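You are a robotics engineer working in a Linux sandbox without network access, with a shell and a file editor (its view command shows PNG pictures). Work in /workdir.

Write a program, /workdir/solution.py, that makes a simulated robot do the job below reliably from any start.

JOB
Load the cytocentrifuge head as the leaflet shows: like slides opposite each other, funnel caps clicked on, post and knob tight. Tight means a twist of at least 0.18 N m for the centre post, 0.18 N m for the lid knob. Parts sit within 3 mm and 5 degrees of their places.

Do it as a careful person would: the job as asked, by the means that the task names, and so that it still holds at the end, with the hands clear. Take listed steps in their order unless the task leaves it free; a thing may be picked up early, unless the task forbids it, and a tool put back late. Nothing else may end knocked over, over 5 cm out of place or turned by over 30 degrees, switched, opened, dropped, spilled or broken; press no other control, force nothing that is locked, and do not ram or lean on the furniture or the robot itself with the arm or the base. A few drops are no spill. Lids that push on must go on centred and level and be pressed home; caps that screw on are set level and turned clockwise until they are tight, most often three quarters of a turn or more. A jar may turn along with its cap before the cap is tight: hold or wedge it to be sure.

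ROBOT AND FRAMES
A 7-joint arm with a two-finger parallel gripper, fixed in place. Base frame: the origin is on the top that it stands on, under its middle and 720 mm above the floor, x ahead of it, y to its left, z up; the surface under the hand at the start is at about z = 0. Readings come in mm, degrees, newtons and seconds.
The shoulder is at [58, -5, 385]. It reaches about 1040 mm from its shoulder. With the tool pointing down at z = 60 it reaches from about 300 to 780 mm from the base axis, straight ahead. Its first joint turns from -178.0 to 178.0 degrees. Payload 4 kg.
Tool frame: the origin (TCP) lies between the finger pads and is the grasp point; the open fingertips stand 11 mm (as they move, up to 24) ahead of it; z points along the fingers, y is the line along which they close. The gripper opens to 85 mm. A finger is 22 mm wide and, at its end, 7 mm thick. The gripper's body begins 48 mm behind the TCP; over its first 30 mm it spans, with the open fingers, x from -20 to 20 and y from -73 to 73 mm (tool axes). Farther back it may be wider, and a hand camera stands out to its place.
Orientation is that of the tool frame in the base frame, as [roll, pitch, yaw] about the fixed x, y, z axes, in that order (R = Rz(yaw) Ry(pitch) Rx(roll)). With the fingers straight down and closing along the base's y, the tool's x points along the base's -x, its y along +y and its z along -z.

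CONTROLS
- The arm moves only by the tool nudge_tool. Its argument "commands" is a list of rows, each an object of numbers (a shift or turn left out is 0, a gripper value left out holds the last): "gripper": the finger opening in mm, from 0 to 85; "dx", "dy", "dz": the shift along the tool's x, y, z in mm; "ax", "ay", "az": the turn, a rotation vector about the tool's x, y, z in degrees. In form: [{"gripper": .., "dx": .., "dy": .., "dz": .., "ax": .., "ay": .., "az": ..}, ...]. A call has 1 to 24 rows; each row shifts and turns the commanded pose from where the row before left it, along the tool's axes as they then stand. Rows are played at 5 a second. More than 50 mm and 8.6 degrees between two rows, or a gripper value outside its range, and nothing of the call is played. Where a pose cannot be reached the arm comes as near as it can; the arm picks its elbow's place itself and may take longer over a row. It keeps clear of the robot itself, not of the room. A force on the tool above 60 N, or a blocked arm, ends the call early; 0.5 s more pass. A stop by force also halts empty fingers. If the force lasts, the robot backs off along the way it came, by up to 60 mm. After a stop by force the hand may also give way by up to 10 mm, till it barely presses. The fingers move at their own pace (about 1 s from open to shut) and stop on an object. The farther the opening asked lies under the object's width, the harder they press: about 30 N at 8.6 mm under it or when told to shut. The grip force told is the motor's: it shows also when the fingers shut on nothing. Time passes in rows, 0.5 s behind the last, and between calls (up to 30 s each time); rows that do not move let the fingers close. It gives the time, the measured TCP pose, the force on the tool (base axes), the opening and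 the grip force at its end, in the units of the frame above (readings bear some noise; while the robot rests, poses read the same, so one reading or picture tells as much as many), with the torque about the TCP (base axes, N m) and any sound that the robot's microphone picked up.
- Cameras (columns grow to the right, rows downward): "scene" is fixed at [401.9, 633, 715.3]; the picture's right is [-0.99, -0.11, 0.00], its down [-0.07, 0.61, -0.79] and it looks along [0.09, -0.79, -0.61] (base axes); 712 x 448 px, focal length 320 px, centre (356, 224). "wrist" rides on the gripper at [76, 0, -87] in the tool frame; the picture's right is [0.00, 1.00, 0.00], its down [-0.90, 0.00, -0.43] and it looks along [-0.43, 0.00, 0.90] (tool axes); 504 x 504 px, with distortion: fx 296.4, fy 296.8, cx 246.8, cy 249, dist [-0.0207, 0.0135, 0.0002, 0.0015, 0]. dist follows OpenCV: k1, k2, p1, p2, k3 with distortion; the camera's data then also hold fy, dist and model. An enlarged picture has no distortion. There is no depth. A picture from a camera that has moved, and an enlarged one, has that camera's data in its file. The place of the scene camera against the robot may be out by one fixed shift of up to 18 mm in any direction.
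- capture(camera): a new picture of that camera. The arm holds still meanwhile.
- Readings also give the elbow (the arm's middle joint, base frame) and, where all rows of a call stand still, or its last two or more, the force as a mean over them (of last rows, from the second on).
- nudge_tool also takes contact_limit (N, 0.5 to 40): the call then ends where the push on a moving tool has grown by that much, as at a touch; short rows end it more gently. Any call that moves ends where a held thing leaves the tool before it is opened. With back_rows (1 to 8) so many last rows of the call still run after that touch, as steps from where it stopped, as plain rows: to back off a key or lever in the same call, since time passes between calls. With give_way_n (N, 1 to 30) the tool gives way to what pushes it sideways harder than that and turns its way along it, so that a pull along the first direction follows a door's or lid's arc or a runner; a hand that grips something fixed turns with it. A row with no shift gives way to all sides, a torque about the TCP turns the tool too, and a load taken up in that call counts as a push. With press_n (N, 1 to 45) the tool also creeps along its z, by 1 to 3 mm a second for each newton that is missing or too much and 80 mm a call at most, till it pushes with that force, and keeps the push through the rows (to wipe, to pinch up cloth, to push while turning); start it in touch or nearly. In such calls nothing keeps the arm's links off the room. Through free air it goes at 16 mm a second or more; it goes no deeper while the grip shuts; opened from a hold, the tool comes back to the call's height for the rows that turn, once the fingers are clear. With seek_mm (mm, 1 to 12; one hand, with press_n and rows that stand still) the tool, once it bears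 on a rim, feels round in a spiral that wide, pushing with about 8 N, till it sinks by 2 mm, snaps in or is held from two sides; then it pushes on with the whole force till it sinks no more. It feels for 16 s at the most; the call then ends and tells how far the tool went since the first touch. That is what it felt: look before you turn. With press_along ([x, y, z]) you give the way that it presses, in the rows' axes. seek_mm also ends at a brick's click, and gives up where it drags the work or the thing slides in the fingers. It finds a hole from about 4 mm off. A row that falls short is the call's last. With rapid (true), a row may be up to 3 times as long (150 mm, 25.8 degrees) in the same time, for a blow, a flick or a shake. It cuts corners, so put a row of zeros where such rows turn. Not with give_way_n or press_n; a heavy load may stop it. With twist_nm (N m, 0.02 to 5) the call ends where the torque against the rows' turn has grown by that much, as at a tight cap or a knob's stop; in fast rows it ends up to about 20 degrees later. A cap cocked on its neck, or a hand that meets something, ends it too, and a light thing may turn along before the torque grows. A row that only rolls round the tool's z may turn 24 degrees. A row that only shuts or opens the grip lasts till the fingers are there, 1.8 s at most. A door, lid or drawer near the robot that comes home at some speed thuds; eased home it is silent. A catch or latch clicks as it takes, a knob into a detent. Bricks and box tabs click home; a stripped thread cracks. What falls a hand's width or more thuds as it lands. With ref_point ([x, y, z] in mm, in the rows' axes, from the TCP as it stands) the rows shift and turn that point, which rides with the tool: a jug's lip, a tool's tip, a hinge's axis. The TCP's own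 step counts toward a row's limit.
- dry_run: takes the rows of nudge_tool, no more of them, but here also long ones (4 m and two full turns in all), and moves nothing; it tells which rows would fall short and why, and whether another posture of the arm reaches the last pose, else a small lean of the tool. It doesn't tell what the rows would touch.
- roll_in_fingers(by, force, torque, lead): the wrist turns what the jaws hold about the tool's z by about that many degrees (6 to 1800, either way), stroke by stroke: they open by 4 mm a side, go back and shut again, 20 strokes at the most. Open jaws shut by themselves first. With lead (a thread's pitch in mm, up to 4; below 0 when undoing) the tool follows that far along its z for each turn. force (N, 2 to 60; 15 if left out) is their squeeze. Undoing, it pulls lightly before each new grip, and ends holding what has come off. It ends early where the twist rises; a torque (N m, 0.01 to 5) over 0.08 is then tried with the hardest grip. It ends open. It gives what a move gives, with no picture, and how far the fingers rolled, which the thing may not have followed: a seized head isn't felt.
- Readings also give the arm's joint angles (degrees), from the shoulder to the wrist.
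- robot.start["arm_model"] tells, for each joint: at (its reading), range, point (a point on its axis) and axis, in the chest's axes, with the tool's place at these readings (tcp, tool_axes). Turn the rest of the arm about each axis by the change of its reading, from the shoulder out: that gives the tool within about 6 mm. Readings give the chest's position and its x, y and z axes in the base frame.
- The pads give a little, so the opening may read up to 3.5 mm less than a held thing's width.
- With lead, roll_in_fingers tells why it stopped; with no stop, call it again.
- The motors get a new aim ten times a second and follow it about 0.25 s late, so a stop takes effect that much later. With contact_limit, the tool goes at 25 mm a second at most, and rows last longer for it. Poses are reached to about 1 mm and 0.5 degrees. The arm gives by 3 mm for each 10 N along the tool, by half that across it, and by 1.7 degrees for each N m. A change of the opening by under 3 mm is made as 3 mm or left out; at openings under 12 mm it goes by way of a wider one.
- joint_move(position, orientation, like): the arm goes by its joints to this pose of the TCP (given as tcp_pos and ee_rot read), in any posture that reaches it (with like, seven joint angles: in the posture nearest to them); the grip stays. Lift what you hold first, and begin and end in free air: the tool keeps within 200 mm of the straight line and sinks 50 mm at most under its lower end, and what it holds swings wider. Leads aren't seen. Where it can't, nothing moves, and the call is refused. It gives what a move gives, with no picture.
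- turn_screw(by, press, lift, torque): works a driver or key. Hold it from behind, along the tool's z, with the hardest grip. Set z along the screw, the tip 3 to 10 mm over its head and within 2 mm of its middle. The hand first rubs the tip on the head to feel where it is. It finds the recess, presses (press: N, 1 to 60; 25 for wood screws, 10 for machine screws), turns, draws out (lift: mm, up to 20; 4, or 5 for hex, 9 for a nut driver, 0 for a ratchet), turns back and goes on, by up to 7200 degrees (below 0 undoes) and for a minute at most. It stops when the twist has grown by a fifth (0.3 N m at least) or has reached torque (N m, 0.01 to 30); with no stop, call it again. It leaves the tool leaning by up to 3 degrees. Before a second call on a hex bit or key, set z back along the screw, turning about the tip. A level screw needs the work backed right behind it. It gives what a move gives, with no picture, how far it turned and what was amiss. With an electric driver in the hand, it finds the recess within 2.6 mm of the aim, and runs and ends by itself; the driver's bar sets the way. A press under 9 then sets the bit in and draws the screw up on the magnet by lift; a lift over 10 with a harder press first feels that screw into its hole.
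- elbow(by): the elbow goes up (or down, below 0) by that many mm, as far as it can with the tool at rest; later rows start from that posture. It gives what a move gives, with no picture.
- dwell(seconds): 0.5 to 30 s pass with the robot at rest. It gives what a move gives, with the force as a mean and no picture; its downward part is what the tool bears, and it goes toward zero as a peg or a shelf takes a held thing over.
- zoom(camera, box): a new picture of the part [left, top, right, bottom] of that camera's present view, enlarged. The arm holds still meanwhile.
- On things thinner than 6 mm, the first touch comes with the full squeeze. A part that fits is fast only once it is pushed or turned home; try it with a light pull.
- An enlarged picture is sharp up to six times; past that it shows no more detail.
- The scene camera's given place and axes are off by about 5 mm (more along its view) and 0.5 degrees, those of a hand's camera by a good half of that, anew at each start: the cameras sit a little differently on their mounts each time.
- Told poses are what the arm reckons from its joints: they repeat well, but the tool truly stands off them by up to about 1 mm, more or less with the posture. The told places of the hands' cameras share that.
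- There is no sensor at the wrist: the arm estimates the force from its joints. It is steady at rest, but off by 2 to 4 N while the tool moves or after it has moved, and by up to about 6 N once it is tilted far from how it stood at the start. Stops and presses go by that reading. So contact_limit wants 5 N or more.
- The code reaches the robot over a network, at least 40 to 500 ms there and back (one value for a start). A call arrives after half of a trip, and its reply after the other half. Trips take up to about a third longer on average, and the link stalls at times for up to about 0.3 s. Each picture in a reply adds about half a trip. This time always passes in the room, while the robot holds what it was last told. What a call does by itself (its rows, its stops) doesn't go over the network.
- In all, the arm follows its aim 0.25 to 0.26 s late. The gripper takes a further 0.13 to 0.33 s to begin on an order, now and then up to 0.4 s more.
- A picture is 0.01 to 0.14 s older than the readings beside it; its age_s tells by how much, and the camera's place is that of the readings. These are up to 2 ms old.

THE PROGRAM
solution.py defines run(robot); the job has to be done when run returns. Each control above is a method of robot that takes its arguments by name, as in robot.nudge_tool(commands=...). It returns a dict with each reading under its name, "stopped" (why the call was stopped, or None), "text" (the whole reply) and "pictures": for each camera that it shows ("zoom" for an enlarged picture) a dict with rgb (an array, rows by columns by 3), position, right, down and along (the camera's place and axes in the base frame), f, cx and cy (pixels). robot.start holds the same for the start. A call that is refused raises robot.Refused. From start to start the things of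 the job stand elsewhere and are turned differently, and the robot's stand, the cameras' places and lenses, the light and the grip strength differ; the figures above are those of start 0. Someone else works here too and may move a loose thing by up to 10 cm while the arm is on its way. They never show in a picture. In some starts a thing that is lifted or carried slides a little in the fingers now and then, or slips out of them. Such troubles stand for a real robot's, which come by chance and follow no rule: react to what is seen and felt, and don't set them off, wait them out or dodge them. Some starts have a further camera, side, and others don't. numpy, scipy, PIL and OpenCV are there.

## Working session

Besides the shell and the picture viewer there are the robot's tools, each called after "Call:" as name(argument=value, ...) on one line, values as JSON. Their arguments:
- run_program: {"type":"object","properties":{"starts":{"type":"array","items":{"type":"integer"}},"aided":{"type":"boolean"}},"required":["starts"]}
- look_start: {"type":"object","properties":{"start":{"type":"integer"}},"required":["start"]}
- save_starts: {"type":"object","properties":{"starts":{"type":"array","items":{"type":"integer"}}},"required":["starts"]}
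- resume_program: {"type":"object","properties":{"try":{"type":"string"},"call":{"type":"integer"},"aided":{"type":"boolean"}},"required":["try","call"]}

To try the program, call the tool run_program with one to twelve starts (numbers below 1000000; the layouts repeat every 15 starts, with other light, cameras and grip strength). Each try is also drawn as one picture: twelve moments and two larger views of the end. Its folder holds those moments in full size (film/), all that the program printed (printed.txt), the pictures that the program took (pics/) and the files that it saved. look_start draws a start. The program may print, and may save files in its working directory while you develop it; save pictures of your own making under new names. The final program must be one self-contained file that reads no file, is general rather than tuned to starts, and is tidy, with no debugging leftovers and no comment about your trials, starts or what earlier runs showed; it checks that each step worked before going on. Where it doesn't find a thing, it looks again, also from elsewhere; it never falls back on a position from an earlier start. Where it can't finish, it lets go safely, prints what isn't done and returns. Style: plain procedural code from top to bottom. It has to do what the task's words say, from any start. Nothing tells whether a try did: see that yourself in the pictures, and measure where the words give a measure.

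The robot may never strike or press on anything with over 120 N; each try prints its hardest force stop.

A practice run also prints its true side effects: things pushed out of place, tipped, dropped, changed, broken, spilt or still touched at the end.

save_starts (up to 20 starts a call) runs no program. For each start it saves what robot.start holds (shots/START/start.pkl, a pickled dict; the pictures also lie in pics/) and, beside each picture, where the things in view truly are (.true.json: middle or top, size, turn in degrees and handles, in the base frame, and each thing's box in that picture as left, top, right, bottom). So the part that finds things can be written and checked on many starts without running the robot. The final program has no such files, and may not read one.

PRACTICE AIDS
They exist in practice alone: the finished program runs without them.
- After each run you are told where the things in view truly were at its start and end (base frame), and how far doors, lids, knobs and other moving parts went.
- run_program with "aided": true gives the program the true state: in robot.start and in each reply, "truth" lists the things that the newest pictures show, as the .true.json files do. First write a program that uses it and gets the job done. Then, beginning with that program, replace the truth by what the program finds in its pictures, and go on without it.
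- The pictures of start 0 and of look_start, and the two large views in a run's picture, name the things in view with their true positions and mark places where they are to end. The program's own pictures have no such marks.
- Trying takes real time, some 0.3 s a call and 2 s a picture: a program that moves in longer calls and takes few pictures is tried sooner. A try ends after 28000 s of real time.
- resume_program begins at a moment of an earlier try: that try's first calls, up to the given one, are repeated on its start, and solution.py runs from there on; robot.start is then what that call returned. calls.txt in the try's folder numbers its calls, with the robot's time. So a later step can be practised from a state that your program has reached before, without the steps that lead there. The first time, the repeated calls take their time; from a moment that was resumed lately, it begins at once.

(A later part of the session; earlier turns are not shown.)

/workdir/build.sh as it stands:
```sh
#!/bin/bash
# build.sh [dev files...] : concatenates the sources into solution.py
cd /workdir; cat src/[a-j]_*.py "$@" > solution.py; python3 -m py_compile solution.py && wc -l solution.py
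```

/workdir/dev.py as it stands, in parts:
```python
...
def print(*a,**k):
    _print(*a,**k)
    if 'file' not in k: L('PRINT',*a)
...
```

View /workdir/runs/047_start63/film.png

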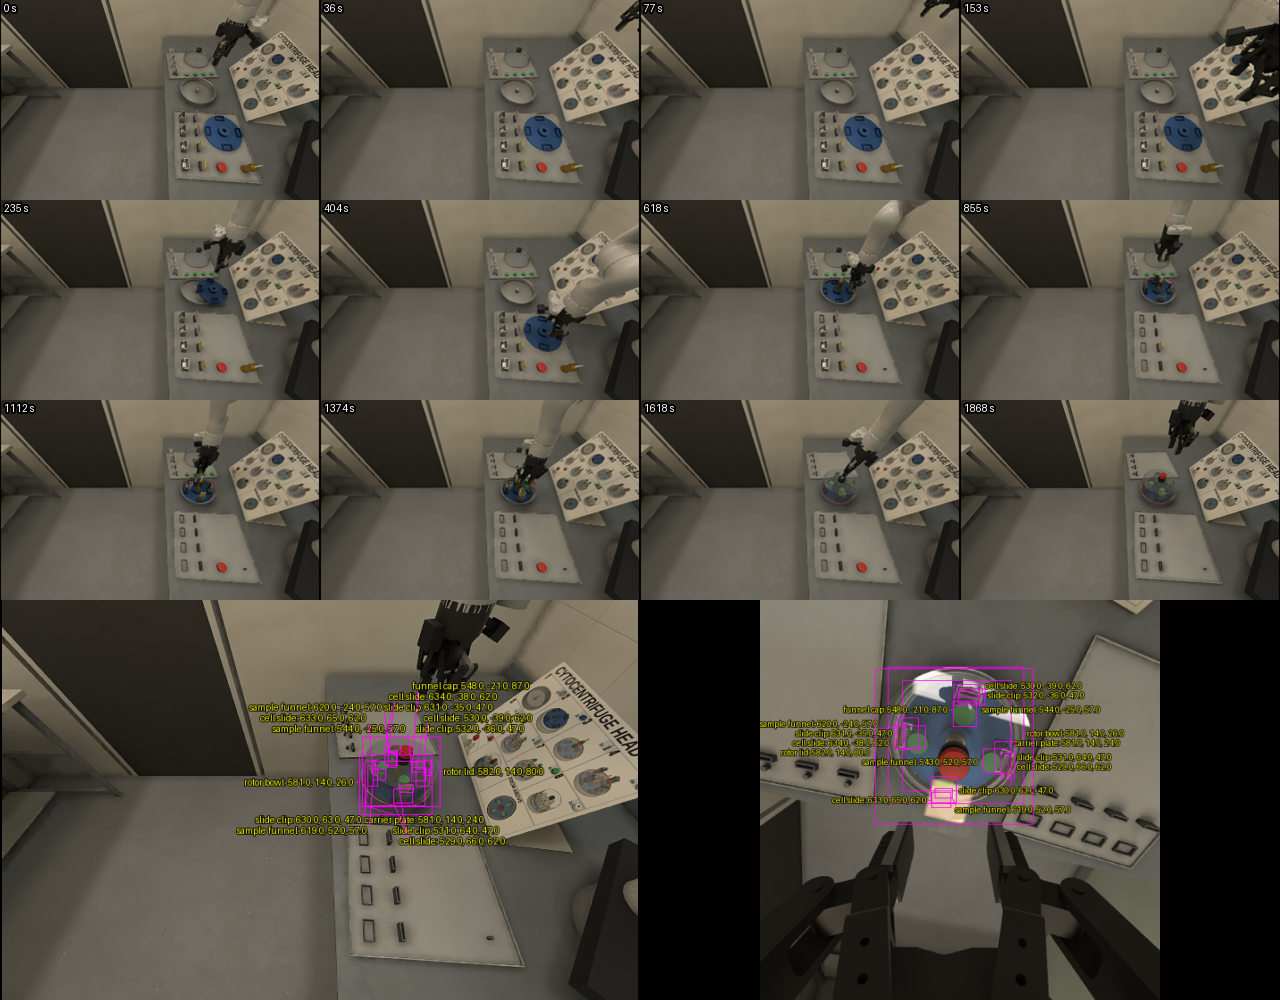

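```bash
cd /workdir && ./build.sh && python3 lint.py; python3 -c "import solution; print('ok')"; cat src/g_handling.py; grep -n -B12 -A12 "fingers met" runs/047_start69/log.txt | cut -c1-220
```

```text
1873 solution.py
unused run
ok


# ---------------------------------------------------------------- keeping track of the things

SEEN = 0.56


def things_of(name, placed):
    """The placed or the loose things of a kind, the nearest to the robot first."""
    return sorted((t for t in world.things if t.kind.name == name and t.placed == placed),
                  key=lambda t: apart(t.frame, pose(SHOULDER)))


def head_anchor():
    """The thing that best shows where the head stands."""
    return (things_of("plate", True) or [world.bowl])[0]


def relocate(thing, frame):
    """Gives a thing its new pose. What is built into the head goes along with it."""
    if thing is head_anchor():
        change = frame @ inverse(thing.frame)
        for other in world.things:
            if other.placed and other is not thing:
                other.frame = change @ other.frame
    thing.frame = frame


def measure(thing, views, span, model=None, pivot=None):
    """Fits a thing near its last pose, with its neighbours in the way: the pose and the share of edges seen."""
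    solids = [planes for other in world.things if other is not thing and apart(other.frame, thing.frame) < 180
              for planes in moved_solids(other.kind.model.solids, other.frame)]
    views = [SimpleNamespace(**{**vars(view), "solids": view.solids + solids}) for view in views]
    span = np.array(span, float) * (1, 1, 1, 1, 1, bool(thing.kind.period))
    pivot = (0, 0, thing.kind.height / 2) if pivot is None else pivot
    return fit(model or thing.kind.model, thing.frame, views, span, pivot)


def grip_point(of_kind):
    return np.array([0, CUP_Y * (of_kind.name == "funnel"), of_kind.tip + 5])


def measure_loose(thing):
    """Measures a loose thing in a new view, also as if it were turned otherwise; tells the share seen."""
    k, before = thing.kind, thing.frame
    view, pivot = look(k.model, before, 12), grip_point(k) * (1, 1, 0)
    fits = []
    for yaw in {"clip": (0, 180), "funnel": (0, -20, 20)}.get(k.name, (0,)):
        thing.frame = changed(before, (0, 0, 0, 0, 0, yaw), pivot)
        fits.append(measure(thing, [view], (8, 8, 0, 2 * (k.name == "slide"), 0, 14), k.resting, pivot))
    frame, share = max(fits, key=lambda result: result[1])
    thing.frame = frame if share > SEEN else before
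    return share


def confirmed(thing):
    """Checks a doubtful find from high above before the hand goes down to it.

    It takes one very clear view, or two fair ones that agree: a picture on the leaflet gives neither."""
    last_share = 0
    for side in (0, 70):
        head_for(camera_over(apply(thing.frame, 30 * UP), azimuth(thing.frame) + side, 400, 11))
        before, share = thing.frame, measure_loose(thing)
        thing.frame = upright(thing.frame[:3, 3], yaw_of(thing.frame))
        agreed = min(share, last_share) > SEEN and apart(before, thing.frame) < 3
        if share > 0.87 or agreed and (share + last_share) / 2 > 0.66:
            return True
        last_share = share
    return False


def views_around(frame):
    """Wide views of a place from three sides, one after the other."""
    for side in (0, 90, -90):
        head_for(camera_over(frame[:3, 3] * (1, 1, 0), azimuth(frame) + side, 430, 8))
        yield [look(shape(rings=[(0, 0, 30, 170)]), upright(frame[:3, 3] * (1, 1, 0)), 0)]


def find_head():
    """Looks for the head when it is not where it was: first around that place, then everywhere.

    The bowl's rim shows where it stands, and all that is built into it shows how it is turned."""
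    before, views = world.bowl.frame, []
    model = joined(*[moved(t.kind.model, inverse(before) @ t.frame) for t in world.things if t.placed])
    for more in itertools.chain(views_around(before), (survey(n) for n in (0, 1))):
        views += more
        for rim in detect(kind("rim", RIM, 1, 0, 40.5), views, 1, foot=0)[:2]:
            near = best_views(views, rim.frame[:3, 3], 3)
            guesses = [upright(rim.frame[:3, 3], yaw_of(before) + turned) for turned in (0, -30, 30) if near]
            frame, share = max((fit(model, guess, near, (6, 6, 0, 0, 0, 15)) for guess in guesses),
                               key=lambda result: result[1], default=(before, 0))
            if share > (0.7 if len(views) < 3 else 0.55):
                return relocate(head_anchor(), frame @ inverse(before) @ head_anchor().frame)
    raise Trouble("the bowl is not to be found")


def head_stands_still():
    """Checks from above that the head stands about where it stood, and looks for it if not."""
    anchor = head_anchor()
    frame, share = measure(anchor, [look(anchor.kind.model, anchor.frame, 5)], (4, 4, 1, 0, 0, 3))
    if share < SEEN:
        find_head()
    elif apart(frame, anchor.frame) > 2.2:
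        relocate(anchor, upright((*frame[:2, 3], anchor.frame[2, 3]), yaw_of(frame)))
    return share >= SEEN


def calibrate():
    """Measures the bowl's hub from four sides, which also shows how the camera truly sits on the hand."""
    bowl, sights = world.bowl, []
    for side, distance, slant in ((0, 300, 15), (-130, 170, 25), (-45, 170, 5), (45, 170, 30), (130, 170, 15)):
        head_for(camera_over(apply(bowl.frame, 30 * UP), azimuth(bowl.frame) + side, distance, slant))
        model = HUB if sights else BOWL
        view = look(model, bowl.frame, 14)
        if not sights:
            bowl.frame = measure(bowl, [view], (10, 10, 18, 0, 0, 0), RIM)[0]
        frame, share = measure(bowl, [view], (9, 9, 4, 0, 0, 10) if sights else (2, 2, 2, 0, 0, 45), model)
        bowl.frame = upright(frame[:3, 3] * (1, 1, 0), yaw_of(frame))
        if share < SEEN:
            return False
        sights.append(matches(model, frame, view, 3))
        arm.mount_error, bowl.frame = mount_error_from(sights, bowl.frame)
    return max(np.median(np.abs(misses(m, bowl.frame, m.view))) for m in sights) < 3


def missing(of_kind):
    return of_kind.count - sum(thing.kind is of_kind for thing in world.things)


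def take_stock(views, round_):
    """Finds all the loose things anew in the views of one survey, and takes the other survey if any is missing.

    A thing that was known before and now stands nowhere counts as fallen."""
    before = [thing for thing in world.things if not thing.placed]
    world.things = [thing for thing in world.things if thing.placed]
    for last in (False, True):
        for k in map(KINDS.get, ("plate", "post", "knob", "cap", "lid", "funnel", "slide", "clip")):
            for thing in detect(k, views, missing(k), world.things)[:missing(k) + 3] if missing(k) else ():
                if missing(k) and (thing.sure or confirmed(thing)) and not overlaps(thing.frame, world.things):
                    world.things.append(thing)
        if last or not any(map(missing, KINDS.values())):
            break
        views = views + survey(1 - round_)
    for thing in before:
        if missing(thing.kind) and not overlaps(thing.frame, things_of(thing.kind.name, False)):
            thing.fallen = thing.fallen or not confirmed(thing)
            world.things.append(thing)


def find_things():
    views = survey(0)
    world.white = white_of(views)
    world.things = detect(KINDS["bowl"], views, 1, foot=0)[:1]
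    if not world.things or world.things[0].share < 0.65:
        world.things = detect(KINDS["bowl"], views + survey(1), 1, foot=0)[:1]
    if not world.things:
        raise Trouble("the bowl is not to be found")
    world.bowl = world.things[0]
    world.bowl.placed = True
    for _ in range(4):
        if calibrate():
            for view in views:
                view.camera = view.told @ arm.mount_error
            return take_stock(views, 0)
        find_head()
    raise Trouble("the bowl's hub could not be measured")


# ---------------------------------------------------------------- taking and placing a part

def let_go():
    """Opens the fingers and draws them back clear of the thing that they held."""
    thing, arm.part = arm.part, None
    set_fingers(arm.width + RELEASE)
    move(look_pose(thing, arm.tool))


def inspect(thing, grasp):
    """Measures a thing from just behind a grasp; tells whether it is turned about as the grasp supposes."""
    k, before = thing.kind, thing.frame
    travel(look_pose(thing, grasp_pose(thing, *grasp)), opening=k.opening)
    if thing.placed:
        frame, share = measure(thing, [look(k.model, before, 12)], (4, 4, 5, 0, 0, 5))
        thing.frame = frame if share > SEEN else before
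    else:
        share = measure_loose(thing)
    if share <= SEEN:
        raise Trouble(f"the {k.name} is not where it was")
    return abs(wrap(yaw_of(thing.frame) - yaw_of(before))) < 12


def grip(thing, tool, width):
    """Goes on to a tool pose and closes the fingers on a thing that has just been measured."""
    if move(look_pose(thing, tool), tool, contact_limit=12):
        move(look_pose(thing, tool))
        raise Trouble(f"the fingers met something on their way to the {thing.kind.name}")
    set_fingers(0)
    arm.part, arm.hold, arm.width = thing, inverse(arm.tool) @ thing.frame, width
    if abs(arm.opening - width + 1) > 4:
        let_go()
        raise Trouble(f"the fingers did not close on the {thing.kind.name}")


def take(thing, grasp):
    """Grips a thing and lifts it. If it does not come freely, it is put down again."""
    grip(thing, grasp_pose(thing, *grasp), thing.kind.width)
    way = UP if thing.placed or thing.kind.holder else -arm.aim[:3, 2]
    thing.home, thing.placed = thing.home if thing.placed else thing.frame, False
    if move(shifted(arm.aim, 14 * way), step=7):
        move(shifted(arm.aim, -14 * way), step=2, contact_limit=9)
        let_go()
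        raise Trouble(f"the {thing.kind.name} sticks where it stands")
    move(shifted(arm.aim, 21 * way), step=12)


def at_gripped_depth(frame, gripped, pivot, view):
    """Shifts a pose of the held part along the line of sight, which one view measures poorly.

    A part slides downward in the fingers, not across them: that way it stays where it was gripped."""
    sight = apply(frame, pivot) - view.camera[:3, 3]
    sight /= np.linalg.norm(sight)
    across = np.cross(arm.tool[:3, 1], UP)
    off, slope = (apply(frame, pivot) - apply(gripped, pivot)) @ across, sight @ across
    return shifted(frame, -np.clip(off * slope / (slope ** 2 + 0.07), -3.5, 3.5) * sight)


def measure_hold(view):
    """Measures how the held part sits in the fingers. It counts as tipped only if that fits clearly better.

    For the funnel, whose foot lies far from the grip, even a slight tip is measured."""
    thing, gripped, pivot = arm.part, arm.part.frame, grip_point(arm.part.kind)
    frame, share = measure(thing, [view], (4, 4, 9, 0, 0, 5), pivot=pivot)
    if share < 0.8:
        tipped, tipped_share = measure(thing, [view], (4, 4, 9, 10, 10, 8), pivot=pivot)
        if tipped_share > share + 0.12:
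            frame, share = tipped, tipped_share
    if thing.kind.name == "funnel":
        thing.frame = frame
        frame, share = measure(thing, [view], (2, 2, 3, 3, 3, 3), pivot=pivot)
    if share < SEEN:
        raise Trouble(f"the {thing.kind.name} does not sit in the fingers as it should")
    thing.frame = at_gripped_depth(frame, gripped, pivot, view)
    arm.hold = inverse(arm.tool) @ thing.frame


def tool_for(seat, rise):
    """The tool pose that holds the part so high over a seat."""
    return shifted(seat, rise * UP) @ inverse(arm.hold)


def hover_over(seat, entry):
    """Holds the part over a seat, measures its hold, and gives a view of both."""
    travel(tool_for(seat, entry + HOVER))
    mouth = shape(rings=[(0, 0, z, 22) for z in (entry - 25, entry)])
    view = look(joined(moved(arm.part.kind.model, pose((entry + HOVER) * UP)), mouth), seat, 5)
    measure_hold(view)
    return view


def lower(seat, entry, attempt):
    """Lowers the held part to a touch, slowly where it enters and where it lands; tells how high it stands.

    A funnel, which turns easily in the fingers, pauses twice just after the entry and gives up there
    if it bears a few newtons."""
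    wary = arm.part.kind.name == "funnel"
    goal = tool_for(seat, entry + 4)
    for _ in range(3):
        if move(goal) or apart(arm.tool, goal) < 0.55:
            break
    rises = [entry + 4.0]
    while rises[-1] > -7:
        rises.append(rises[-1] - (5 if 7 < rises[-1] < entry - 6 else 1.4))
    most = arm.force[2] + 2.8 + attempt
    for steps in np.split(np.diff(rises), (5, 7) if wary else 1):
        if move(*[shifted(arm.aim, drop * UP) for drop in np.cumsum(steps)], contact_limit=9) or arm.force[2] > most:
            break
    return arm.part.frame[2, 3] - seat[2, 3]


def set_down(frame):
    """Stands the held part on a free spot or in an empty holder."""
    thing = arm.part
    entry = points_of(thing.kind.holder)[:, 2].max() if thing.kind.holder else 0
    for attempt in range(5):
        view = hover_over(frame, entry)
        if thing.kind.name == "funnel":
            place = SimpleNamespace(kind=thing.kind, frame=frame)
            holder, share = measure(place, [view], (2.5, 2.5, 0, 0, 0, 2), FUNNEL_HOLDER, (0, 0, 0))
            frame = holder if share > 0.7 else frame
        if lower(frame, entry, attempt) < 3:
            let_go()
            thing.frame = frame
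            return
        move(tool_for(frame, entry + HOVER), step=12)
    raise Trouble(f"the {thing.kind.name} cannot be set down")


def lay_down(frame):
    """Lowers the held part to about a pose until it touches, and lets go."""
    travel(leaned_into_reach(tool_for(frame, 70), frame[:3, 3] + 70 * UP))
    for rise, step in ((6, 3), (-10, 1.4)):
        if move(leaned_into_reach(tool_for(frame, rise), frame[:3, 3] + rise * UP), step=step, contact_limit=9):
            break
    let_go()


def put_back():
    """Frees the hand: what it holds goes back to where it stood, by sight or else by touch."""
    try:
        if arm.part is not None:
            set_down(arm.part.home)
    except Trouble as trouble:
        print(trouble)
        if arm.part is not None:
            lay_down(arm.part.home)


def insert(host, seat):
    """Brings the held part into a seat, which is given in the frame of its host."""
    k = arm.part.kind
    for attempt in range(5):
        above = tool_for(host.frame @ seat, CLEAR_HEIGHT - (host.frame @ seat)[2, 3])
        travel(leaned_into_reach(above @ pose((-125, 0, 0)) if host is world.bowl else above))
        if not head_stands_still():
            continue
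        before, view = host.frame, hover_over(host.frame @ seat, k.entry)
        if host is not world.bowl:
            frame, share = measure(host, [view], (2.5, 2.5, 0, 0, 0, 2))
            if share < SEEN:
                continue
            relocate(host, frame)
        if -3.5 < lower(host.frame @ seat, k.entry, attempt) < k.slack:
            return
        move(tool_for(host.frame @ seat, k.entry + HOVER), step=12)
        relocate(host, before)
    raise Trouble(f"the {k.name} does not go into its seat")


def stands_in(thing, seat, slack):
    """Looks, from other sides too if need be, whether a thing that has been let go stands in its seat."""
    model = LID_GRIP if thing.kind.name == "lid" else thing.kind.model
    in_bowl = inverse(world.bowl.frame) @ seat
    for side in (None, 90, -90):
        thing.frame = upright(thing.frame[:3, 3], yaw_of(thing.frame))
        if side:
            head_for(camera_over(apply(thing.frame, thing.kind.height * UP), azimuth(thing.frame) + side, 200, 15))
            if not head_stands_still():
                continue
        seat = world.bowl.frame @ in_bowl
        frame, share = measure(thing, [look(model, thing.frame, 8)], (5, 5, 3, 0, 0, 5), model)
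        if share > SEEN:
            thing.frame = frame
            turned = abs(wrap(yaw_of(frame) - yaw_of(seat))) if thing.kind.period else 0
            if apart(frame, seat) < 2.8 and frame[2, 3] - seat[2, 3] < slack + 1 and turned < 5:
                thing.frame = seat
                return True
    return False
759-510   FIT 338 lying_fit lid 0.80 d [-0.1  0.3  0.4] [0. 0. 0.] at [501.5 -71.6  36.6] y-29.9 tilt0.6
760-510   FIT 339 lying_fit lid 0.83 d [-0.2  0.2  0.7] [0. 0. 0.] at [501.5 -72.1  36.8] y-180.0 tilt0.6
761-510   FIT 340 lying_fit lid 0.76 d [0.9 1.1 1.1] [0. 0. 0.] at [500.4 -73.   37.2] y-180.0 tilt0.6
762-510   FIT 341 lying_fit lid 0.79 d [-0.2 -0.3  0.5] [0. 0. 0.] at [501.5 -71.6  36.6] y-180.0 tilt0.6
763-510   FIT 342 lying_fit lid 0.64 d [-0.4  0.5  0.2] [0. 0. 0.] at [502.  -69.2  22.4] y-135.7 tilt6.6
764-510   FIT 343 lying_fit lid 0.59 d [ 0.1 -0.2 -0.1] [0. 0. 0.] at [501.2 -69.1  22.1] y-135.7 tilt6.6
765-510   FIT 344 lying_fit lid 0.51 d [-0.1 -0.2 -0.2] [0. 0. 0.] at [501.4 -68.9  22. ] y-135.7 tilt6.6
766-510 LIES 345 lid [501. -74.  86.] True [501. -72.  88.] tilt1 up[-0.01 -0.01  1.  ] low43.2 0.69
767-510 REGRASP lid w 38 op 47.0 flaw -18 lean 15/15 -> [ 724. -294.   50.] tilt0 up[0. 0. 1.] low7.0
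768-511 nudge_tool 22  t1379/1642 [485.2 -64.  186.9] F [ 0.2 -0.6 -1.1] Tz -0.03 op 47.2 0.0 J [ 16  29  28 123 -25  18  -1] 
769-512 nudge_tool 5 {'contact_limit': 12} t1382/1646 [496.8 -69.3 138.5] F [-0.3 -0.5  2.3] Tz -0.14 op 47.2 0.1 J [  7  36  17 122 -29  10   3] stopped in row 5: the force on the tool changed by as much as was asked; t
770-513 nudge_tool 4  t1384/1649 [485.8 -64.  186.2] F [ 0.3  0.4 -1.1] Tz -0.06 op 47.2 0.0 J [ 16  29  27 123 -24  18  -1] 
771:513 PRINT the fingers met something on their way to the lid
772-514 nudge_tool 10  t1387/1651 [521.  -75.5 243.5] F [ 0.5  1.1 -1.1] Tz 0.00 op 85.2 0.1 J [  7  33  26  97 -17  54  15] 
773-516 nudge_tool 17  t1392/1654 [493.7 -92.7 243.2] F [ 1.7  1.8 -1.7] Tz -0.13 op 85.2 0.0 J [ 22  36  53 103 -34  58 -66] 
774-518 nudge_tool 24  t1398/1659 [500.4 -55.9 243.1] F [-0.6  0.2 -1.3] Tz -0.07 op 85.2 0.0 J [ -4  29   5 101  -3  50  78] 
775-519 nudge_tool 6  t1400/1661 [500.6 -50.7 242.8] F [ 0.1 -0.1 -0.8] Tz 0.15 op 85.2 0.0 J [ -6  29   0 101   0  50  98] 
776-520   FIT 346 lying_fit lid 0.79 d [ 0.  -0.1  0.3] [ 0. -0. -0.] at [501.2 -71.9  36.4] y-120.0 tilt0.5
777-520   FIT 347 lying_fit lid 0.77 d [-2.6 -2.5  8.3] [ 0.4 -0.4  0. ] at [501.2 -71.9  36.4] y-0.0 tilt0.5
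778-520   FIT 348 lying_fit lid 0.55 d [2.9 2.1 0.4] [-3.2  0.7  0. ] at [502.6 -69.   26.1] y60.1 tilt8.8
779-520   FIT 349 lying_fit lid 0.53 d [-0.4 -2.9 -3.2] [-8.6  3.1 -0. ] at [499.2 -70.2  29.5] y-29.6 tilt4.5
780-520   FIT 350 lying_fit lid 0.58 d [-2.5 -3.3 -3.5] [-8.4 -0.  -0. ] at [499.2 -70.5  29.1] y15.0 tilt3.6
781-520   FIT 351 lying_fit lid 0.57 d [ 2.4 -2.1 -5. ] [-8.5  1.3  0. ] at [500.2 -69.1  31.9] y-14.8 tilt3.8
782-520   FIT 352 lying_fit lid 0.59 d [-1.6 -1.8  2.9] [-7.3  2.2  0. ] at [505.1 -73.1  35.7] y45.3 tilt5.2
783-520   FIT 353 lying_fit lid 0.59 d [-0.4 -3.  -3.8] [-8.4 -0.9 -0. ] at [499.2 -70.6  28.9] y29.9 tilt3.7
```

Call:
run_program(starts=[90,91,92,93,94,95,96,97,98,99])

```text
start 90: the program ran to its end; ended at 1008 s after 446 calls; force stops 0; side effects: none; picture: runs/048_start90/film.png
truly, at the start (base frame, mm): rotor bowl middle [550.0, -19.0, 26.0], turned 136.0 degrees; carrier plate middle [312.0, 75.0, 16.0], turned 135.0 degrees; slide clip middle [489.0, 166.0, 33.0], turned 135.0 degrees; cell slide middle [445.0, 123.0, 42.0], turned 135.0 degrees; sample funnel middle [899.0, -206.0, 37.0], turned 139.0 degrees; slide clip middle [440.0, 216.0, 33.0], turned 135.0 degrees; cell slide middle [347.0, 222.0, 42.0], turned 135.0 degrees; sample funnel middle [846.0, -160.0, 37.0], turned 139.0 degrees; slide clip middle [391.0, 266.0, 33.0], turned 135.0 degrees; cell slide middle [396.0, 172.0, 42.0], turned 135.0 degrees; sample funnel middle [793.0, -114.0, 37.0], turned 139.0 degrees; slide clip middle [342.0, 315.0, 33.0], turned 135.0 degrees; cell slide middle [298.0, 272.0, 42.0], turned 135.0 degrees; sample funnel middle [740.0, -68.0, 37.0], turned 139.0 degrees; rotor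 lid middle [729.0, -302.0, 52.0], turned 139.0 degrees; funnel cap middle [677.0, -125.0, 10.0], turned 139.0 degrees
truly, at the end (base frame, mm): rotor bowl middle [550.0, -19.0, 26.0], turned 136.0 degrees; carrier plate middle [551.0, -19.0, 24.0], turned 137.0 degrees; slide clip middle [500.0, 29.0, 47.0], turned 47.0 degrees; cell slide middle [500.0, -73.0, 62.0], turned 136.0 degrees; sample funnel middle [512.0, 19.0, 57.0], turned 47.0 degrees; slide clip middle [503.0, -70.0, 47.0], turned 136.0 degrees; cell slide middle [605.0, -70.0, 62.0], turned -133.0 degrees; sample funnel middle [589.0, 20.0, 57.0], turned -43.0 degrees; slide clip middle [599.0, 32.0, 47.0], turned -43.0 degrees; cell slide middle [602.0, 34.0, 62.0], turned -43.0 degrees; sample funnel middle [591.0, -56.0, 57.0], turned -133.0 degrees; slide clip middle [602.0, -67.0, 47.0], turned -133.0 degrees; cell slide middle [497.0, 32.0, 62.0], turned 47.0 degrees; sample funnel middle [514.0, -59.0, 57.0], turned 136.0 degrees; rotor lid middle [551.0, -19.0, 80.0], turned 161.0 degrees; funnel cap middle [516.0, 15.0, 87.0], turned 110.0 degrees
the head is loaded

start 91: the program ran to its end; ended at 1132 s after 494 calls; force stops 0; side effects: none; picture: runs/048_start91/film.png
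truly, at the start (base frame, mm): rotor bowl middle [556.0, -9.0, 26.0], turned 140.0 degrees; carrier plate middle [357.0, 124.0, 16.0], turned 136.0 degrees; slide clip middle [532.0, 218.0, 33.0], turned 136.0 degrees; cell slide middle [489.0, 174.0, 42.0], turned 136.0 degrees; sample funnel middle [934.0, -197.0, 37.0], turned 132.0 degrees; slide clip middle [482.0, 267.0, 33.0], turned 136.0 degrees; cell slide middle [389.0, 271.0, 42.0], turned 136.0 degrees; sample funnel middle [887.0, -145.0, 37.0], turned 132.0 degrees; slide clip middle [432.0, 316.0, 33.0], turned 136.0 degrees; cell slide middle [439.0, 223.0, 42.0], turned 136.0 degrees; sample funnel middle [840.0, -93.0, 37.0], turned 132.0 degrees; slide clip middle [382.0, 365.0, 33.0], turned 136.0 degrees; cell slide middle [339.0, 320.0, 42.0], turned 136.0 degrees; sample funnel middle [793.0, -42.0, 37.0], turned 132.0 degrees; rotor lid middle [754.0, -273.0, 52.0], turned 132.0 degrees; funnel cap middle [724.0, -91.0, 10.0], turned 132.0 degrees
truly, at the end (base frame, mm): rotor bowl middle [556.0, -9.0, 26.0], turned 140.0 degrees; carrier plate middle [557.0, -9.0, 24.0], turned 140.0 degrees; slide clip middle [503.0, 36.0, 47.0], turned 50.0 degrees; cell slide middle [615.0, -56.0, 62.0], turned -130.0 degrees; sample funnel middle [522.0, -51.0, 57.0], turned 140.0 degrees; slide clip middle [512.0, -63.0, 47.0], turned 140.0 degrees; cell slide middle [605.0, 47.0, 62.0], turned -40.0 degrees; sample funnel middle [516.0, 27.0, 57.0], turned 50.0 degrees; slide clip middle [602.0, 45.0, 47.0], turned -40.0 degrees; cell slide middle [500.0, 39.0, 62.0], turned 50.0 degrees; sample funnel middle [592.0, 32.0, 57.0], turned -40.0 degrees; slide clip middle [611.0, -54.0, 47.0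], turned -130.0 degrees; cell slide middle [509.0, -66.0, 62.0], turned 140.0 degrees; sample funnel middle [599.0, -44.0, 57.0], turned -130.0 degrees; rotor lid middle [557.0, -9.0, 80.0], turned 161.0 degrees; funnel cap middle [520.0, 23.0, 87.0], turned 107.0 degrees
the head is loaded

start 92: the program ran to its end; ended at 1496 s after 555 calls; force stops 0; side effects: none; picture: runs/048_start92/film.png
truly, at the start (base frame, mm): rotor bowl middle [523.0, -42.0, 26.0], turned 135.0 degrees; carrier plate middle [312.0, 87.0, 16.0], turned 131.0 degrees; slide clip middle [495.0, 166.0, 33.0], turned 131.0 degrees; cell slide middle [448.0, 125.0, 42.0], turned 131.0 degrees; sample funnel middle [901.0, -230.0, 37.0], turned 132.0 degrees; slide clip middle [449.0, 219.0, 33.0], turned 131.0 degrees; cell slide middle [356.0, 231.0, 42.0], turned 131.0 degrees; sample funnel middle [854.0, -178.0, 37.0], turned 132.0 degrees; slide clip middle [403.0, 272.0, 33.0], turned 131.0 degrees; cell slide middle [402.0, 178.0, 42.0], turned 131.0 degrees; sample funnel middle [808.0, -126.0, 37.0], turned 132.0 degrees; slide clip middle [357.0, 325.0, 33.0], turned 131.0 degrees; cell slide middle [311.0, 284.0, 42.0], turned 131.0 degrees; sample funnel middle [761.0, -74.0, 37.0], turned 132.0 degrees; rotor lid middle [721.0, -305.0, 52.0], turned 132.0 degrees; funnel cap middle [691.0, -123.0, 10.0], turned 132.0 degrees
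truly, at the end (base frame, mm): rotor bowl middle [523.0, -42.0, 26.0], turned 135.0 degrees; carrier plate middle [524.0, -42.0, 24.0], turned 135.0 degrees; slide clip middle [474.0, 8.0, 47.0], turned 45.0 degrees; cell slide middle [471.0, -95.0, 62.0], turned 135.0 degrees; sample funnel middle [485.0, -3.0, 57.0], turned 45.0 degrees; slide clip middle [474.0, -92.0, 47.0], turned 135.0 degrees; cell slide middle [472.0, 11.0, 62.0], turned 45.0 degrees; sample funnel middle [563.0, -4.0, 57.0], turned -45.0 degrees; slide clip middle [573.0, -92.0, 47.0], turned -135.0 degrees; cell slide middle [576.0, 10.0, 62.0], turned -45.0 degrees; sample funnel middle [561.0, -81.0, 57.0], turned -135.0 degrees; slide clip middle [574.0, 7.0, 47.0], turned -45.0 degrees; cell slide middle [576.0, -95.0, 62.0], turned -135.0 degrees; sample funnel middle [485.0, -81.0, 57.0], turned 135.0 degrees; rotor lid middle [524.0, -43.0, 80.0], turned 151.0 degrees; funnel cap middle [489.0, -7.0, 87.0], turned 93.0 degrees
the funnel has slipped out of the fingers
the funnel has slipped out of the fingers
the head is loaded

start 93: the program ran to its end; ended at 1143 s after 523 calls; force stops 0; side effects: none; picture: runs/048_start93/film.png
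truly, at the start (base frame, mm): rotor bowl middle [581.0, 14.0, 26.0], turned 136.0 degrees; carrier plate middle [353.0, 131.0, 16.0], turned 131.0 degrees; slide clip middle [535.0, 212.0, 33.0], turned 131.0 degrees; cell slide middle [488.0, 171.0, 42.0], turned 131.0 degrees; sample funnel middle [937.0, -159.0, 37.0], turned 137.0 degrees; slide clip middle [489.0, 264.0, 33.0], turned 131.0 degrees; cell slide middle [396.0, 276.0, 42.0], turned 131.0 degrees; sample funnel middle [886.0, -112.0, 37.0], turned 137.0 degrees; slide clip middle [442.0, 317.0, 33.0], turned 131.0 degrees; cell slide middle [442.0, 223.0, 42.0], turned 131.0 degrees; sample funnel middle [834.0, -65.0, 37.0], turned 137.0 degrees; slide clip middle [396.0, 369.0, 33.0], turned 131.0 degrees; cell slide middle [349.0, 328.0, 42.0], turned 131.0 degrees; sample funnel middle [783.0, -17.0, 37.0], turned 137.0 degrees; rotor lid middle [765.0, -251.0, 52.0], turned 137.0 degrees; funnel cap middle [718.0, -73.0, 10.0], turned 137.0 degrees
truly, at the end (base frame, mm): rotor bowl middle [581.0, 14.0, 26.0], turned 136.0 degrees; carrier plate middle [582.0, 14.0, 24.0], turned 135.0 degrees; slide clip middle [532.0, -37.0, 47.0], turned 135.0 degrees; cell slide middle [635.0, -38.0, 62.0], turned -135.0 degrees; sample funnel middle [544.0, -26.0, 57.0], turned 135.0 degrees; slide clip middle [532.0, 63.0, 47.0], turned 45.0 degrees; cell slide middle [530.0, -39.0, 62.0], turned 135.0 degrees; sample funnel middle [544.0, 52.0, 57.0], turned 45.0 degrees; slide clip middle [631.0, 63.0, 47.0], turned -45.0 degrees; cell slide middle [530.0, 66.0, 62.0], turned 45.0 degrees; sample funnel middle [620.0, 52.0, 57.0], turned -45.0 degrees; slide clip middle [632.0, -36.0, 47.0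], turned -135.0 degrees; cell slide middle [635.0, 66.0, 62.0], turned -45.0 degrees; sample funnel middle [621.0, -24.0, 57.0], turned -135.0 degrees; rotor lid middle [582.0, 13.0, 80.0], turned 151.0 degrees; funnel cap middle [548.0, -22.0, 87.0], turned -175.0 degrees
the lid is not where it was
the head is loaded

start 94: the program ran to its end; ended at 1338 s after 517 calls; force stops 0; side effects: none; picture: runs/048_start94/film.png
truly, at the start (base frame, mm): rotor bowl middle [450.0, -27.0, 26.0], turned 40.0 degrees; carrier plate middle [580.0, 177.0, 16.0], turned 45.0 degrees; slide clip middle [672.0, 0.0, 33.0], turned 45.0 degrees; cell slide middle [628.0, 44.0, 42.0], turned 45.0 degrees; sample funnel middle [288.0, -411.0, 37.0], turned 44.0 degrees; slide clip middle [721.0, 49.0, 33.0], turned 45.0 degrees; cell slide middle [727.0, 143.0, 42.0], turned 45.0 degrees; sample funnel middle [338.0, -362.0, 37.0], turned 44.0 degrees; slide clip middle [771.0, 99.0, 33.0], turned 45.0 degrees; cell slide middle [677.0, 93.0, 42.0], turned 45.0 degrees; sample funnel middle [388.0, -313.0, 37.0], turned 44.0 degrees; slide clip middle [820.0, 148.0, 33.0], turned 45.0 degrees; cell slide middle [776.0, 192.0, 42.0], turned 45.0 degrees; sample funnel middle [438.0, -264.0, 37.0], turned 44.0 degrees; rotor lid middle [205.0, -234.0, 52.0], turned 44.0 degrees; funnel cap middle [386.0, -197.0, 10.0], turned 44.0 degrees
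truly, at the end (base frame, mm): rotor bowl middle [450.0, -27.0, 26.0], turned 40.0 degrees; carrier plate middle [450.0, -27.0, 24.0], turned 39.0 degrees; slide clip middle [505.0, 17.0, 47.0], turned -51.0 degrees; cell slide middle [404.0, 32.0, 62.0], turned 39.0 degrees; sample funnel middle [485.0, -69.0, 57.0], turned -141.0 degrees; slide clip middle [495.0, -81.0, 47.0], turned -141.0 degrees; cell slide middle [393.0, -74.0, 62.0], turned 129.0 degrees; sample funnel middle [408.0, -62.0, 57.0], turned 129.0 degrees; slide clip middle [406.0, 28.0, 47.0], turned 39.0 degrees; cell slide middle [497.0, -84.0, 62.0], turned -141.0 degrees; sample funnel middle [417.0, 16.0, 57.0], turned 39.0 degrees; slide clip middle [396.0, -71.0, 47.0], turned 129.0 degrees; cell slide middle [509.0, 20.0, 62.0], turned -51.0 degrees; sample funnel middle [493.0, 7.0, 57.0], turned -51.0 degrees; rotor lid middle [450.0, -27.0, 80.0], turned 99.0 degrees; funnel cap middle [413.0, -58.0, 87.0], turned 119.0 degrees
the cap does not go into its seat
the head is loaded

start 95: the program ran to its end; ended at 1098 s after 461 calls; force stops 0; side effects: none; picture: runs/048_start95/film.png
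truly, at the start (base frame, mm): rotor bowl middle [523.0, -42.0, 26.0], turned 135.0 degrees; carrier plate middle [326.0, 87.0, 16.0], turned 134.0 degrees; slide clip middle [505.0, 174.0, 33.0], turned 134.0 degrees; cell slide middle [460.0, 131.0, 42.0], turned 134.0 degrees; sample funnel middle [894.0, -199.0, 37.0], turned 139.0 degrees; slide clip middle [456.0, 225.0, 33.0], turned 134.0 degrees; cell slide middle [363.0, 233.0, 42.0], turned 134.0 degrees; sample funnel middle [841.0, -153.0, 37.0], turned 139.0 degrees; slide clip middle [408.0, 275.0, 33.0], turned 134.0 degrees; cell slide middle [411.0, 182.0, 42.0], turned 134.0 degrees; sample funnel middle [788.0, -107.0, 37.0], turned 139.0 degrees; slide clip middle [360.0, 326.0, 33.0], turned 134.0 degrees; cell slide middle [315.0, 283.0, 42.0], turned 134.0 degrees; sample funnel middle [735.0, -62.0, 37.0], turned 139.0 degrees; rotor lid middle [724.0, -296.0, 52.0], turned 139.0 degrees; funnel cap middle [672.0, -119.0, 10.0], turned 139.0 degrees
truly, at the end (base frame, mm): rotor bowl middle [524.0, -42.0, 26.0], turned 135.0 degrees; carrier plate middle [524.0, -42.0, 24.0], turned 135.0 degrees; slide clip middle [474.0, 7.0, 47.0], turned 45.0 degrees; cell slide middle [577.0, -95.0, 62.0], turned -135.0 degrees; sample funnel middle [486.0, -4.0, 57.0], turned 45.0 degrees; slide clip middle [475.0, -93.0, 47.0], turned 135.0 degrees; cell slide middle [576.0, 10.0, 62.0], turned -45.0 degrees; sample funnel middle [563.0, -4.0, 57.0], turned -45.0 degrees; slide clip middle [574.0, 7.0, 47.0], turned -45.0 degrees; cell slide middle [472.0, 10.0, 62.0], turned 45.0 degrees; sample funnel middle [563.0, -81.0, 57.0], turned -135.0 degrees; slide clip middle [574.0, -92.0,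 47.0], turned -135.0 degrees; cell slide middle [472.0, -96.0, 62.0], turned 135.0 degrees; sample funnel middle [486.0, -82.0, 57.0], turned 135.0 degrees; rotor lid middle [524.0, -43.0, 80.0], turned 169.0 degrees; funnel cap middle [490.0, -8.0, 87.0], turned 104.0 degrees
the head is loaded

start 96: the program ran to its end; ended at 1024 s after 446 calls; force stops 0; side effects: none; picture: runs/048_start96/film.png
truly, at the start (base frame, mm): rotor bowl middle [501.0, -57.0, 26.0], turned 135.0 degrees; carrier plate middle [282.0, 56.0, 16.0], turned 133.0 degrees; slide clip middle [462.0, 142.0, 33.0], turned 133.0 degrees; cell slide middle [416.0, 100.0, 42.0], turned 133.0 degrees; sample funnel middle [879.0, -301.0, 37.0], turned 128.0 degrees; slide clip middle [414.0, 193.0, 33.0], turned 133.0 degrees; cell slide middle [321.0, 202.0, 42.0], turned 133.0 degrees; sample funnel middle [836.0, -247.0, 37.0], turned 128.0 degrees; slide clip middle [366.0, 244.0, 33.0], turned 133.0 degrees; cell slide middle [369.0, 151.0, 42.0], turned 133.0 degrees; sample funnel middle [792.0, -192.0, 37.0], turned 128.0 degrees; slide clip middle [319.0, 295.0, 33.0], turned 133.0 degrees; cell slide middle [273.0, 253.0, 42.0], turned 133.0 degrees; sample funnel middle [749.0, -137.0, 37.0], turned 128.0 degrees; rotor lid middle [694.0, -365.0, 52.0], turned 128.0 degrees; funnel cap middle [676.0, -182.0, 10.0], turned 128.0 degrees
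truly, at the end (base frame, mm): rotor bowl middle [501.0, -57.0, 26.0], turned 135.0 degrees; carrier plate middle [501.0, -58.0, 24.0], turned 136.0 degrees; slide clip middle [450.0, -9.0, 47.0], turned 46.0 degrees; cell slide middle [554.0, -109.0, 62.0], turned -134.0 degrees; sample funnel middle [462.0, -20.0, 57.0], turned 46.0 degrees; slide clip middle [452.0, -108.0, 47.0], turned 136.0 degrees; cell slide middle [450.0, -111.0, 62.0], turned 136.0 degrees; sample funnel middle [539.0, -19.0, 57.0], turned -44.0 degrees; slide clip middle [551.0, -107.0, 47.0], turned -134.0 degrees; cell slide middle [447.0, -6.0, 62.0], turned 46.0 degrees; sample funnel middle [540.0, -95.0, 57.0], turned -134.0 degrees; slide clip middle [550.0, -8.0, 47.0], turned -44.0 degrees; cell slide middle [552.0, -5.0, 62.0], turned -44.0 degrees; sample funnel middle [463.0, -97.0, 57.0], turned 136.0 degrees; rotor lid middle [501.0, -57.0, 80.0], turned 138.0 degrees; funnel cap middle [466.0, -24.0, 87.0], turned 105.0 degrees
the head is loaded

start 97: the program ran to its end; ended at 1179 s after 473 calls; force stops 0; side effects: none; picture: runs/048_start97/film.png
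truly, at the start (base frame, mm): rotor bowl middle [559.0, -78.0, 26.0], turned 135.0 degrees; carrier plate middle [357.0, 61.0, 16.0], turned 131.0 degrees; slide clip middle [540.0, 140.0, 33.0], turned 131.0 degrees; cell slide middle [493.0, 99.0, 42.0], turned 131.0 degrees; sample funnel middle [929.0, -252.0, 37.0], turned 138.0 degrees; slide clip middle [494.0, 193.0, 33.0], turned 131.0 degrees; cell slide middle [402.0, 205.0, 42.0], turned 131.0 degrees; sample funnel middle [878.0, -204.0, 37.0], turned 138.0 degrees; slide clip middle [449.0, 246.0, 33.0], turned 131.0 degrees; cell slide middle [447.0, 152.0, 42.0], turned 131.0 degrees; sample funnel middle [826.0, -157.0, 37.0], turned 138.0 degrees; slide clip middle [403.0, 299.0, 33.0], turned 131.0 degrees; cell slide middle [356.0, 258.0, 42.0], turned 131.0 degrees; sample funnel middle [774.0, -110.0, 37.0], turned 138.0 degrees; rotor lid middle [757.0, -344.0, 52.0], turned 138.0 degrees; funnel cap middle [710.0, -166.0, 10.0], turned 138.0 degrees
truly, at the end (base frame, mm): rotor bowl middle [559.0, -78.0, 26.0], turned 135.0 degrees; carrier plate middle [559.0, -78.0, 24.0], turned 135.0 degrees; slide clip middle [509.0, -28.0, 47.0], turned 45.0 degrees; cell slide middle [507.0, -131.0, 62.0], turned 135.0 degrees; sample funnel middle [521.0, -117.0, 57.0], turned 135.0 degrees; slide clip middle [510.0, -128.0, 47.0], turned 135.0 degrees; cell slide middle [612.0, -130.0, 62.0], turned -135.0 degrees; sample funnel middle [521.0, -39.0, 57.0], turned 45.0 degrees; slide clip middle [609.0, -28.0, 47.0], turned -45.0 degrees; cell slide middle [612.0, -26.0, 62.0], turned -45.0 degrees; sample funnel middle [598.0, -40.0, 57.0], turned -45.0 degrees; slide clip middle [609.0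, -127.0, 47.0], turned -135.0 degrees; cell slide middle [506.0, -25.0, 62.0], turned 45.0 degrees; sample funnel middle [598.0, -116.0, 57.0], turned -135.0 degrees; rotor lid middle [560.0, -78.0, 80.0], turned 153.0 degrees; funnel cap middle [525.0, -43.0, 87.0], turned 101.0 degrees
the head is loaded

start 98: the program ran to its end; ended at 1211 s after 521 calls; force stops 0; side effects: none; picture: runs/048_start98/film.png
truly, at the start (base frame, mm): rotor bowl middle [547.0, -17.0, 26.0], turned 138.0 degrees; carrier plate middle [323.0, 93.0, 16.0], turned 136.0 degrees; slide clip middle [498.0, 189.0, 33.0], turned 136.0 degrees; cell slide middle [455.0, 144.0, 42.0], turned 136.0 degrees; sample funnel middle [906.0, -217.0, 37.0], turned 136.0 degrees; slide clip middle [448.0, 238.0, 33.0], turned 136.0 degrees; cell slide middle [354.0, 241.0, 42.0], turned 136.0 degrees; sample funnel middle [856.0, -169.0, 37.0], turned 136.0 degrees; slide clip middle [397.0, 286.0, 33.0], turned 136.0 degrees; cell slide middle [405.0, 193.0, 42.0], turned 136.0 degrees; sample funnel middle [806.0, -120.0, 37.0], turned 136.0 degrees; slide clip middle [347.0, 334.0, 33.0], turned 136.0 degrees; cell slide middle [304.0, 290.0, 42.0], turned 136.0 degrees; sample funnel middle [755.0, -71.0, 37.0], turned 136.0 degrees; rotor lid middle [731.0, -304.0, 52.0], turned 136.0 degrees; funnel cap middle [690.0, -125.0, 10.0], turned 136.0 degrees
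truly, at the end (base frame, mm): rotor bowl middle [547.0, -17.0, 26.0], turned 138.0 degrees; carrier plate middle [548.0, -17.0, 24.0], turned 138.0 degrees; slide clip middle [496.0, 31.0, 47.0], turned 48.0 degrees; cell slide middle [498.0, -72.0, 62.0], turned 138.0 degrees; sample funnel middle [507.0, 20.0, 57.0], turned 48.0 degrees; slide clip middle [501.0, -69.0, 47.0], turned 138.0 degrees; cell slide middle [603.0, -66.0, 62.0], turned -132.0 degrees; sample funnel middle [585.0, 23.0, 57.0], turned -42.0 degrees; slide clip middle [595.0, 36.0, 47.0], turned -42.0 degrees; cell slide middle [598.0, 38.0, 62.0], turned -42.0 degrees; sample funnel middle [589.0, -53.0, 57.0], turned -132.0 degrees; slide clip middle [600.0, -64.0, 47.0], turned -132.0 degrees; cell slide middle [493.0, 34.0, 62.0], turned 48.0 degrees; sample funnel middle [512.0, -57.0, 57.0], turned 138.0 degrees; rotor lid middle [548.0, -17.0, 80.0], turned 160.0 degrees; funnel cap middle [511.0, 16.0, 87.0], turned 173.0 degrees
the fingers did not close on the cap
the head is loaded

start 99: the program ran to its end; ended at 1233 s after 501 calls; force stops 0; side effects: none; picture: runs/048_start99/film.png
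truly, at the start (base frame, mm): rotor bowl middle [500.0, -72.0, 26.0], turned 138.0 degrees; carrier plate middle [298.0, 55.0, 16.0], turned 137.0 degrees; slide clip middle [471.0, 154.0, 33.0], turned 137.0 degrees; cell slide middle [429.0, 108.0, 42.0], turned 137.0 degrees; sample funnel middle [865.0, -255.0, 37.0], turned 137.0 degrees; slide clip middle [419.0, 201.0, 33.0], turned 137.0 degrees; cell slide middle [326.0, 203.0, 42.0], turned 137.0 degrees; sample funnel middle [814.0, -208.0, 37.0], turned 137.0 degrees; slide clip middle [368.0, 248.0, 33.0], turned 137.0 degrees; cell slide middle [377.0, 155.0, 42.0], turned 137.0 degrees; sample funnel middle [762.0, -160.0, 37.0], turned 137.0 degrees; slide clip middle [316.0, 296.0, 33.0], turned 137.0 degrees; cell slide middle [274.0, 250.0, 42.0], turned 137.0 degrees; sample funnel middle [711.0, -113.0, 37.0], turned 137.0 degrees; rotor lid middle [693.0, -347.0, 52.0], turned 137.0 degrees; funnel cap middle [647.0, -168.0, 10.0], turned 137.0 degrees
truly, at the end (base frame, mm): rotor bowl middle [545.0, -13.0, 26.0], turned 137.0 degrees; carrier plate middle [545.0, -13.0, 24.0], turned 137.0 degrees; slide clip middle [495.0, 35.0, 47.0], turned 47.0 degrees; cell slide middle [495.0, -67.0, 62.0], turned 136.0 degrees; sample funnel middle [507.0, 25.0, 57.0], turned 47.0 degrees; slide clip middle [497.0, -64.0, 47.0], turned 136.0 degrees; cell slide middle [600.0, -64.0, 62.0], turned -133.0 degrees; sample funnel middle [584.0, 26.0, 57.0], turned -43.0 degrees; slide clip middle [594.0, 38.0, 47.0], turned -43.0 degrees; cell slide middle [597.0, 41.0, 62.0], turned -43.0 degrees; sample funnel middle [585.0, -50.0, 57.0], turned -133.0 degrees; slide clip middle [597.0, -61.0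, 47.0], turned -133.0 degrees; cell slide middle [492.0, 38.0, 62.0], turned 47.0 degrees; sample funnel middle [509.0, -53.0, 57.0], turned 136.0 degrees; rotor lid middle [545.0, -13.0, 80.0], turned 175.0 degrees; funnel cap middle [511.0, 21.0, 87.0], turned 110.0 degrees
the clip has slipped out of the fingers
the clip has slipped out of the fingers
the head is loaded
```

```bash
cd /workdir && cp solution.py solution_048.py && ls runs/048_start92 runs/048_start92/film; ls runs/048_start92/pics | wc -l; ls runs/048_start92/pics | tail -8; grep -n "roll_in" runs/048_start92/calls.txt | cut -c1-300; tail -42 runs/048_start92/calls.txt | cut -c1-160
```

```text
runs/048_start92:
calls.txt
film
film.png
pics
printed.txt
solution.py

runs/048_start92/film:
00_0s.png
01_47s.png
02_80s.png
03_138s.png
04_197s.png
05_362s.png
06_447s.png
07_628s.png
08_881s.png
09_1154s.png
10_1284s.png
11_1496s.png
306
591_zoom.json
591_zoom.png
597_zoom.json
597_zoom.png
599_zoom.json
599_zoom.png
607_zoom.json
607_zoom.png
95:95 278.7 s roll_in_fingers
96:96 305.2 s roll_in_fingers
550:550 1460.3 s roll_in_fingers
551:551 1490.5 s roll_in_fingers
514 1324.1 s nudge_tool
515 1324.4 s zoom
516 1327.0 s nudge_tool
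517 1327.2 s zoom
518 1329.0 s nudge_tool
519 1333.1 s nudge_tool
520 1335.5 s nudge_tool
521 1337.6 s nudge_tool
522 1337.9 s zoom
523 1340.5 s nudge_tool
524 1340.8 s zoom
525 1342.7 s nudge_tool
526 1347.5 s nudge_tool
527 1349.2 s nudge_tool
528 1350.8 s nudge_tool
529 1351.0 s zoom
530 1355.7 s nudge_tool
531 1355.9 s zoom
532 1359.7 s nudge_tool
533 1361.6 s nudge_tool
534 1363.3 s nudge_tool
535 1364.9 s nudge_tool
536 1369.9 s nudge_tool
537 1370.2 s zoom
538 1372.4 s nudge_tool
539 1372.7 s zoom
540 1374.4 s nudge_tool
541 1375.7 s nudge_tool
542 1379.5 s nudge_tool
543 1381.3 s nudge_tool
544 1382.9 s nudge_tool
545 1383.1 s zoom
546 1385.8 s nudge_tool
547 1386.1 s zoom
548 1389.9 s nudge_tool
549 1391.8 s nudge_tool
550 1460.3 s roll_in_fingers
551 1490.5 s roll_in_fingers
552 1492.2 s nudge_tool
553 1493.8 s nudge_tool
554 1494.0 s zoom
555 1495.8 s nudge_tool
```

```bash
cd /workdir && cat > endm.py <<'E'
import glob,sys,cv2,numpy as np
r=sys.argv[1]
fs=sorted(glob.glob(f'runs/{r}/pics/*_zoom.png'))[-18:]
ims=[]
for i,f in enumerate(fs):
    im=cv2.resize(cv2.imread(f),(300,300)); cv2.putText(im,str(i-18),(3,20),0,0.7,(0,255,255),2); ims.append(im)
cv2.imwrite('v/endm.png',np.vstack([np.hstack(ims[i:i+6]) for i in (0,6,12)]))
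E
python3 endm.py 048_start92
```

```text
(no output)
```

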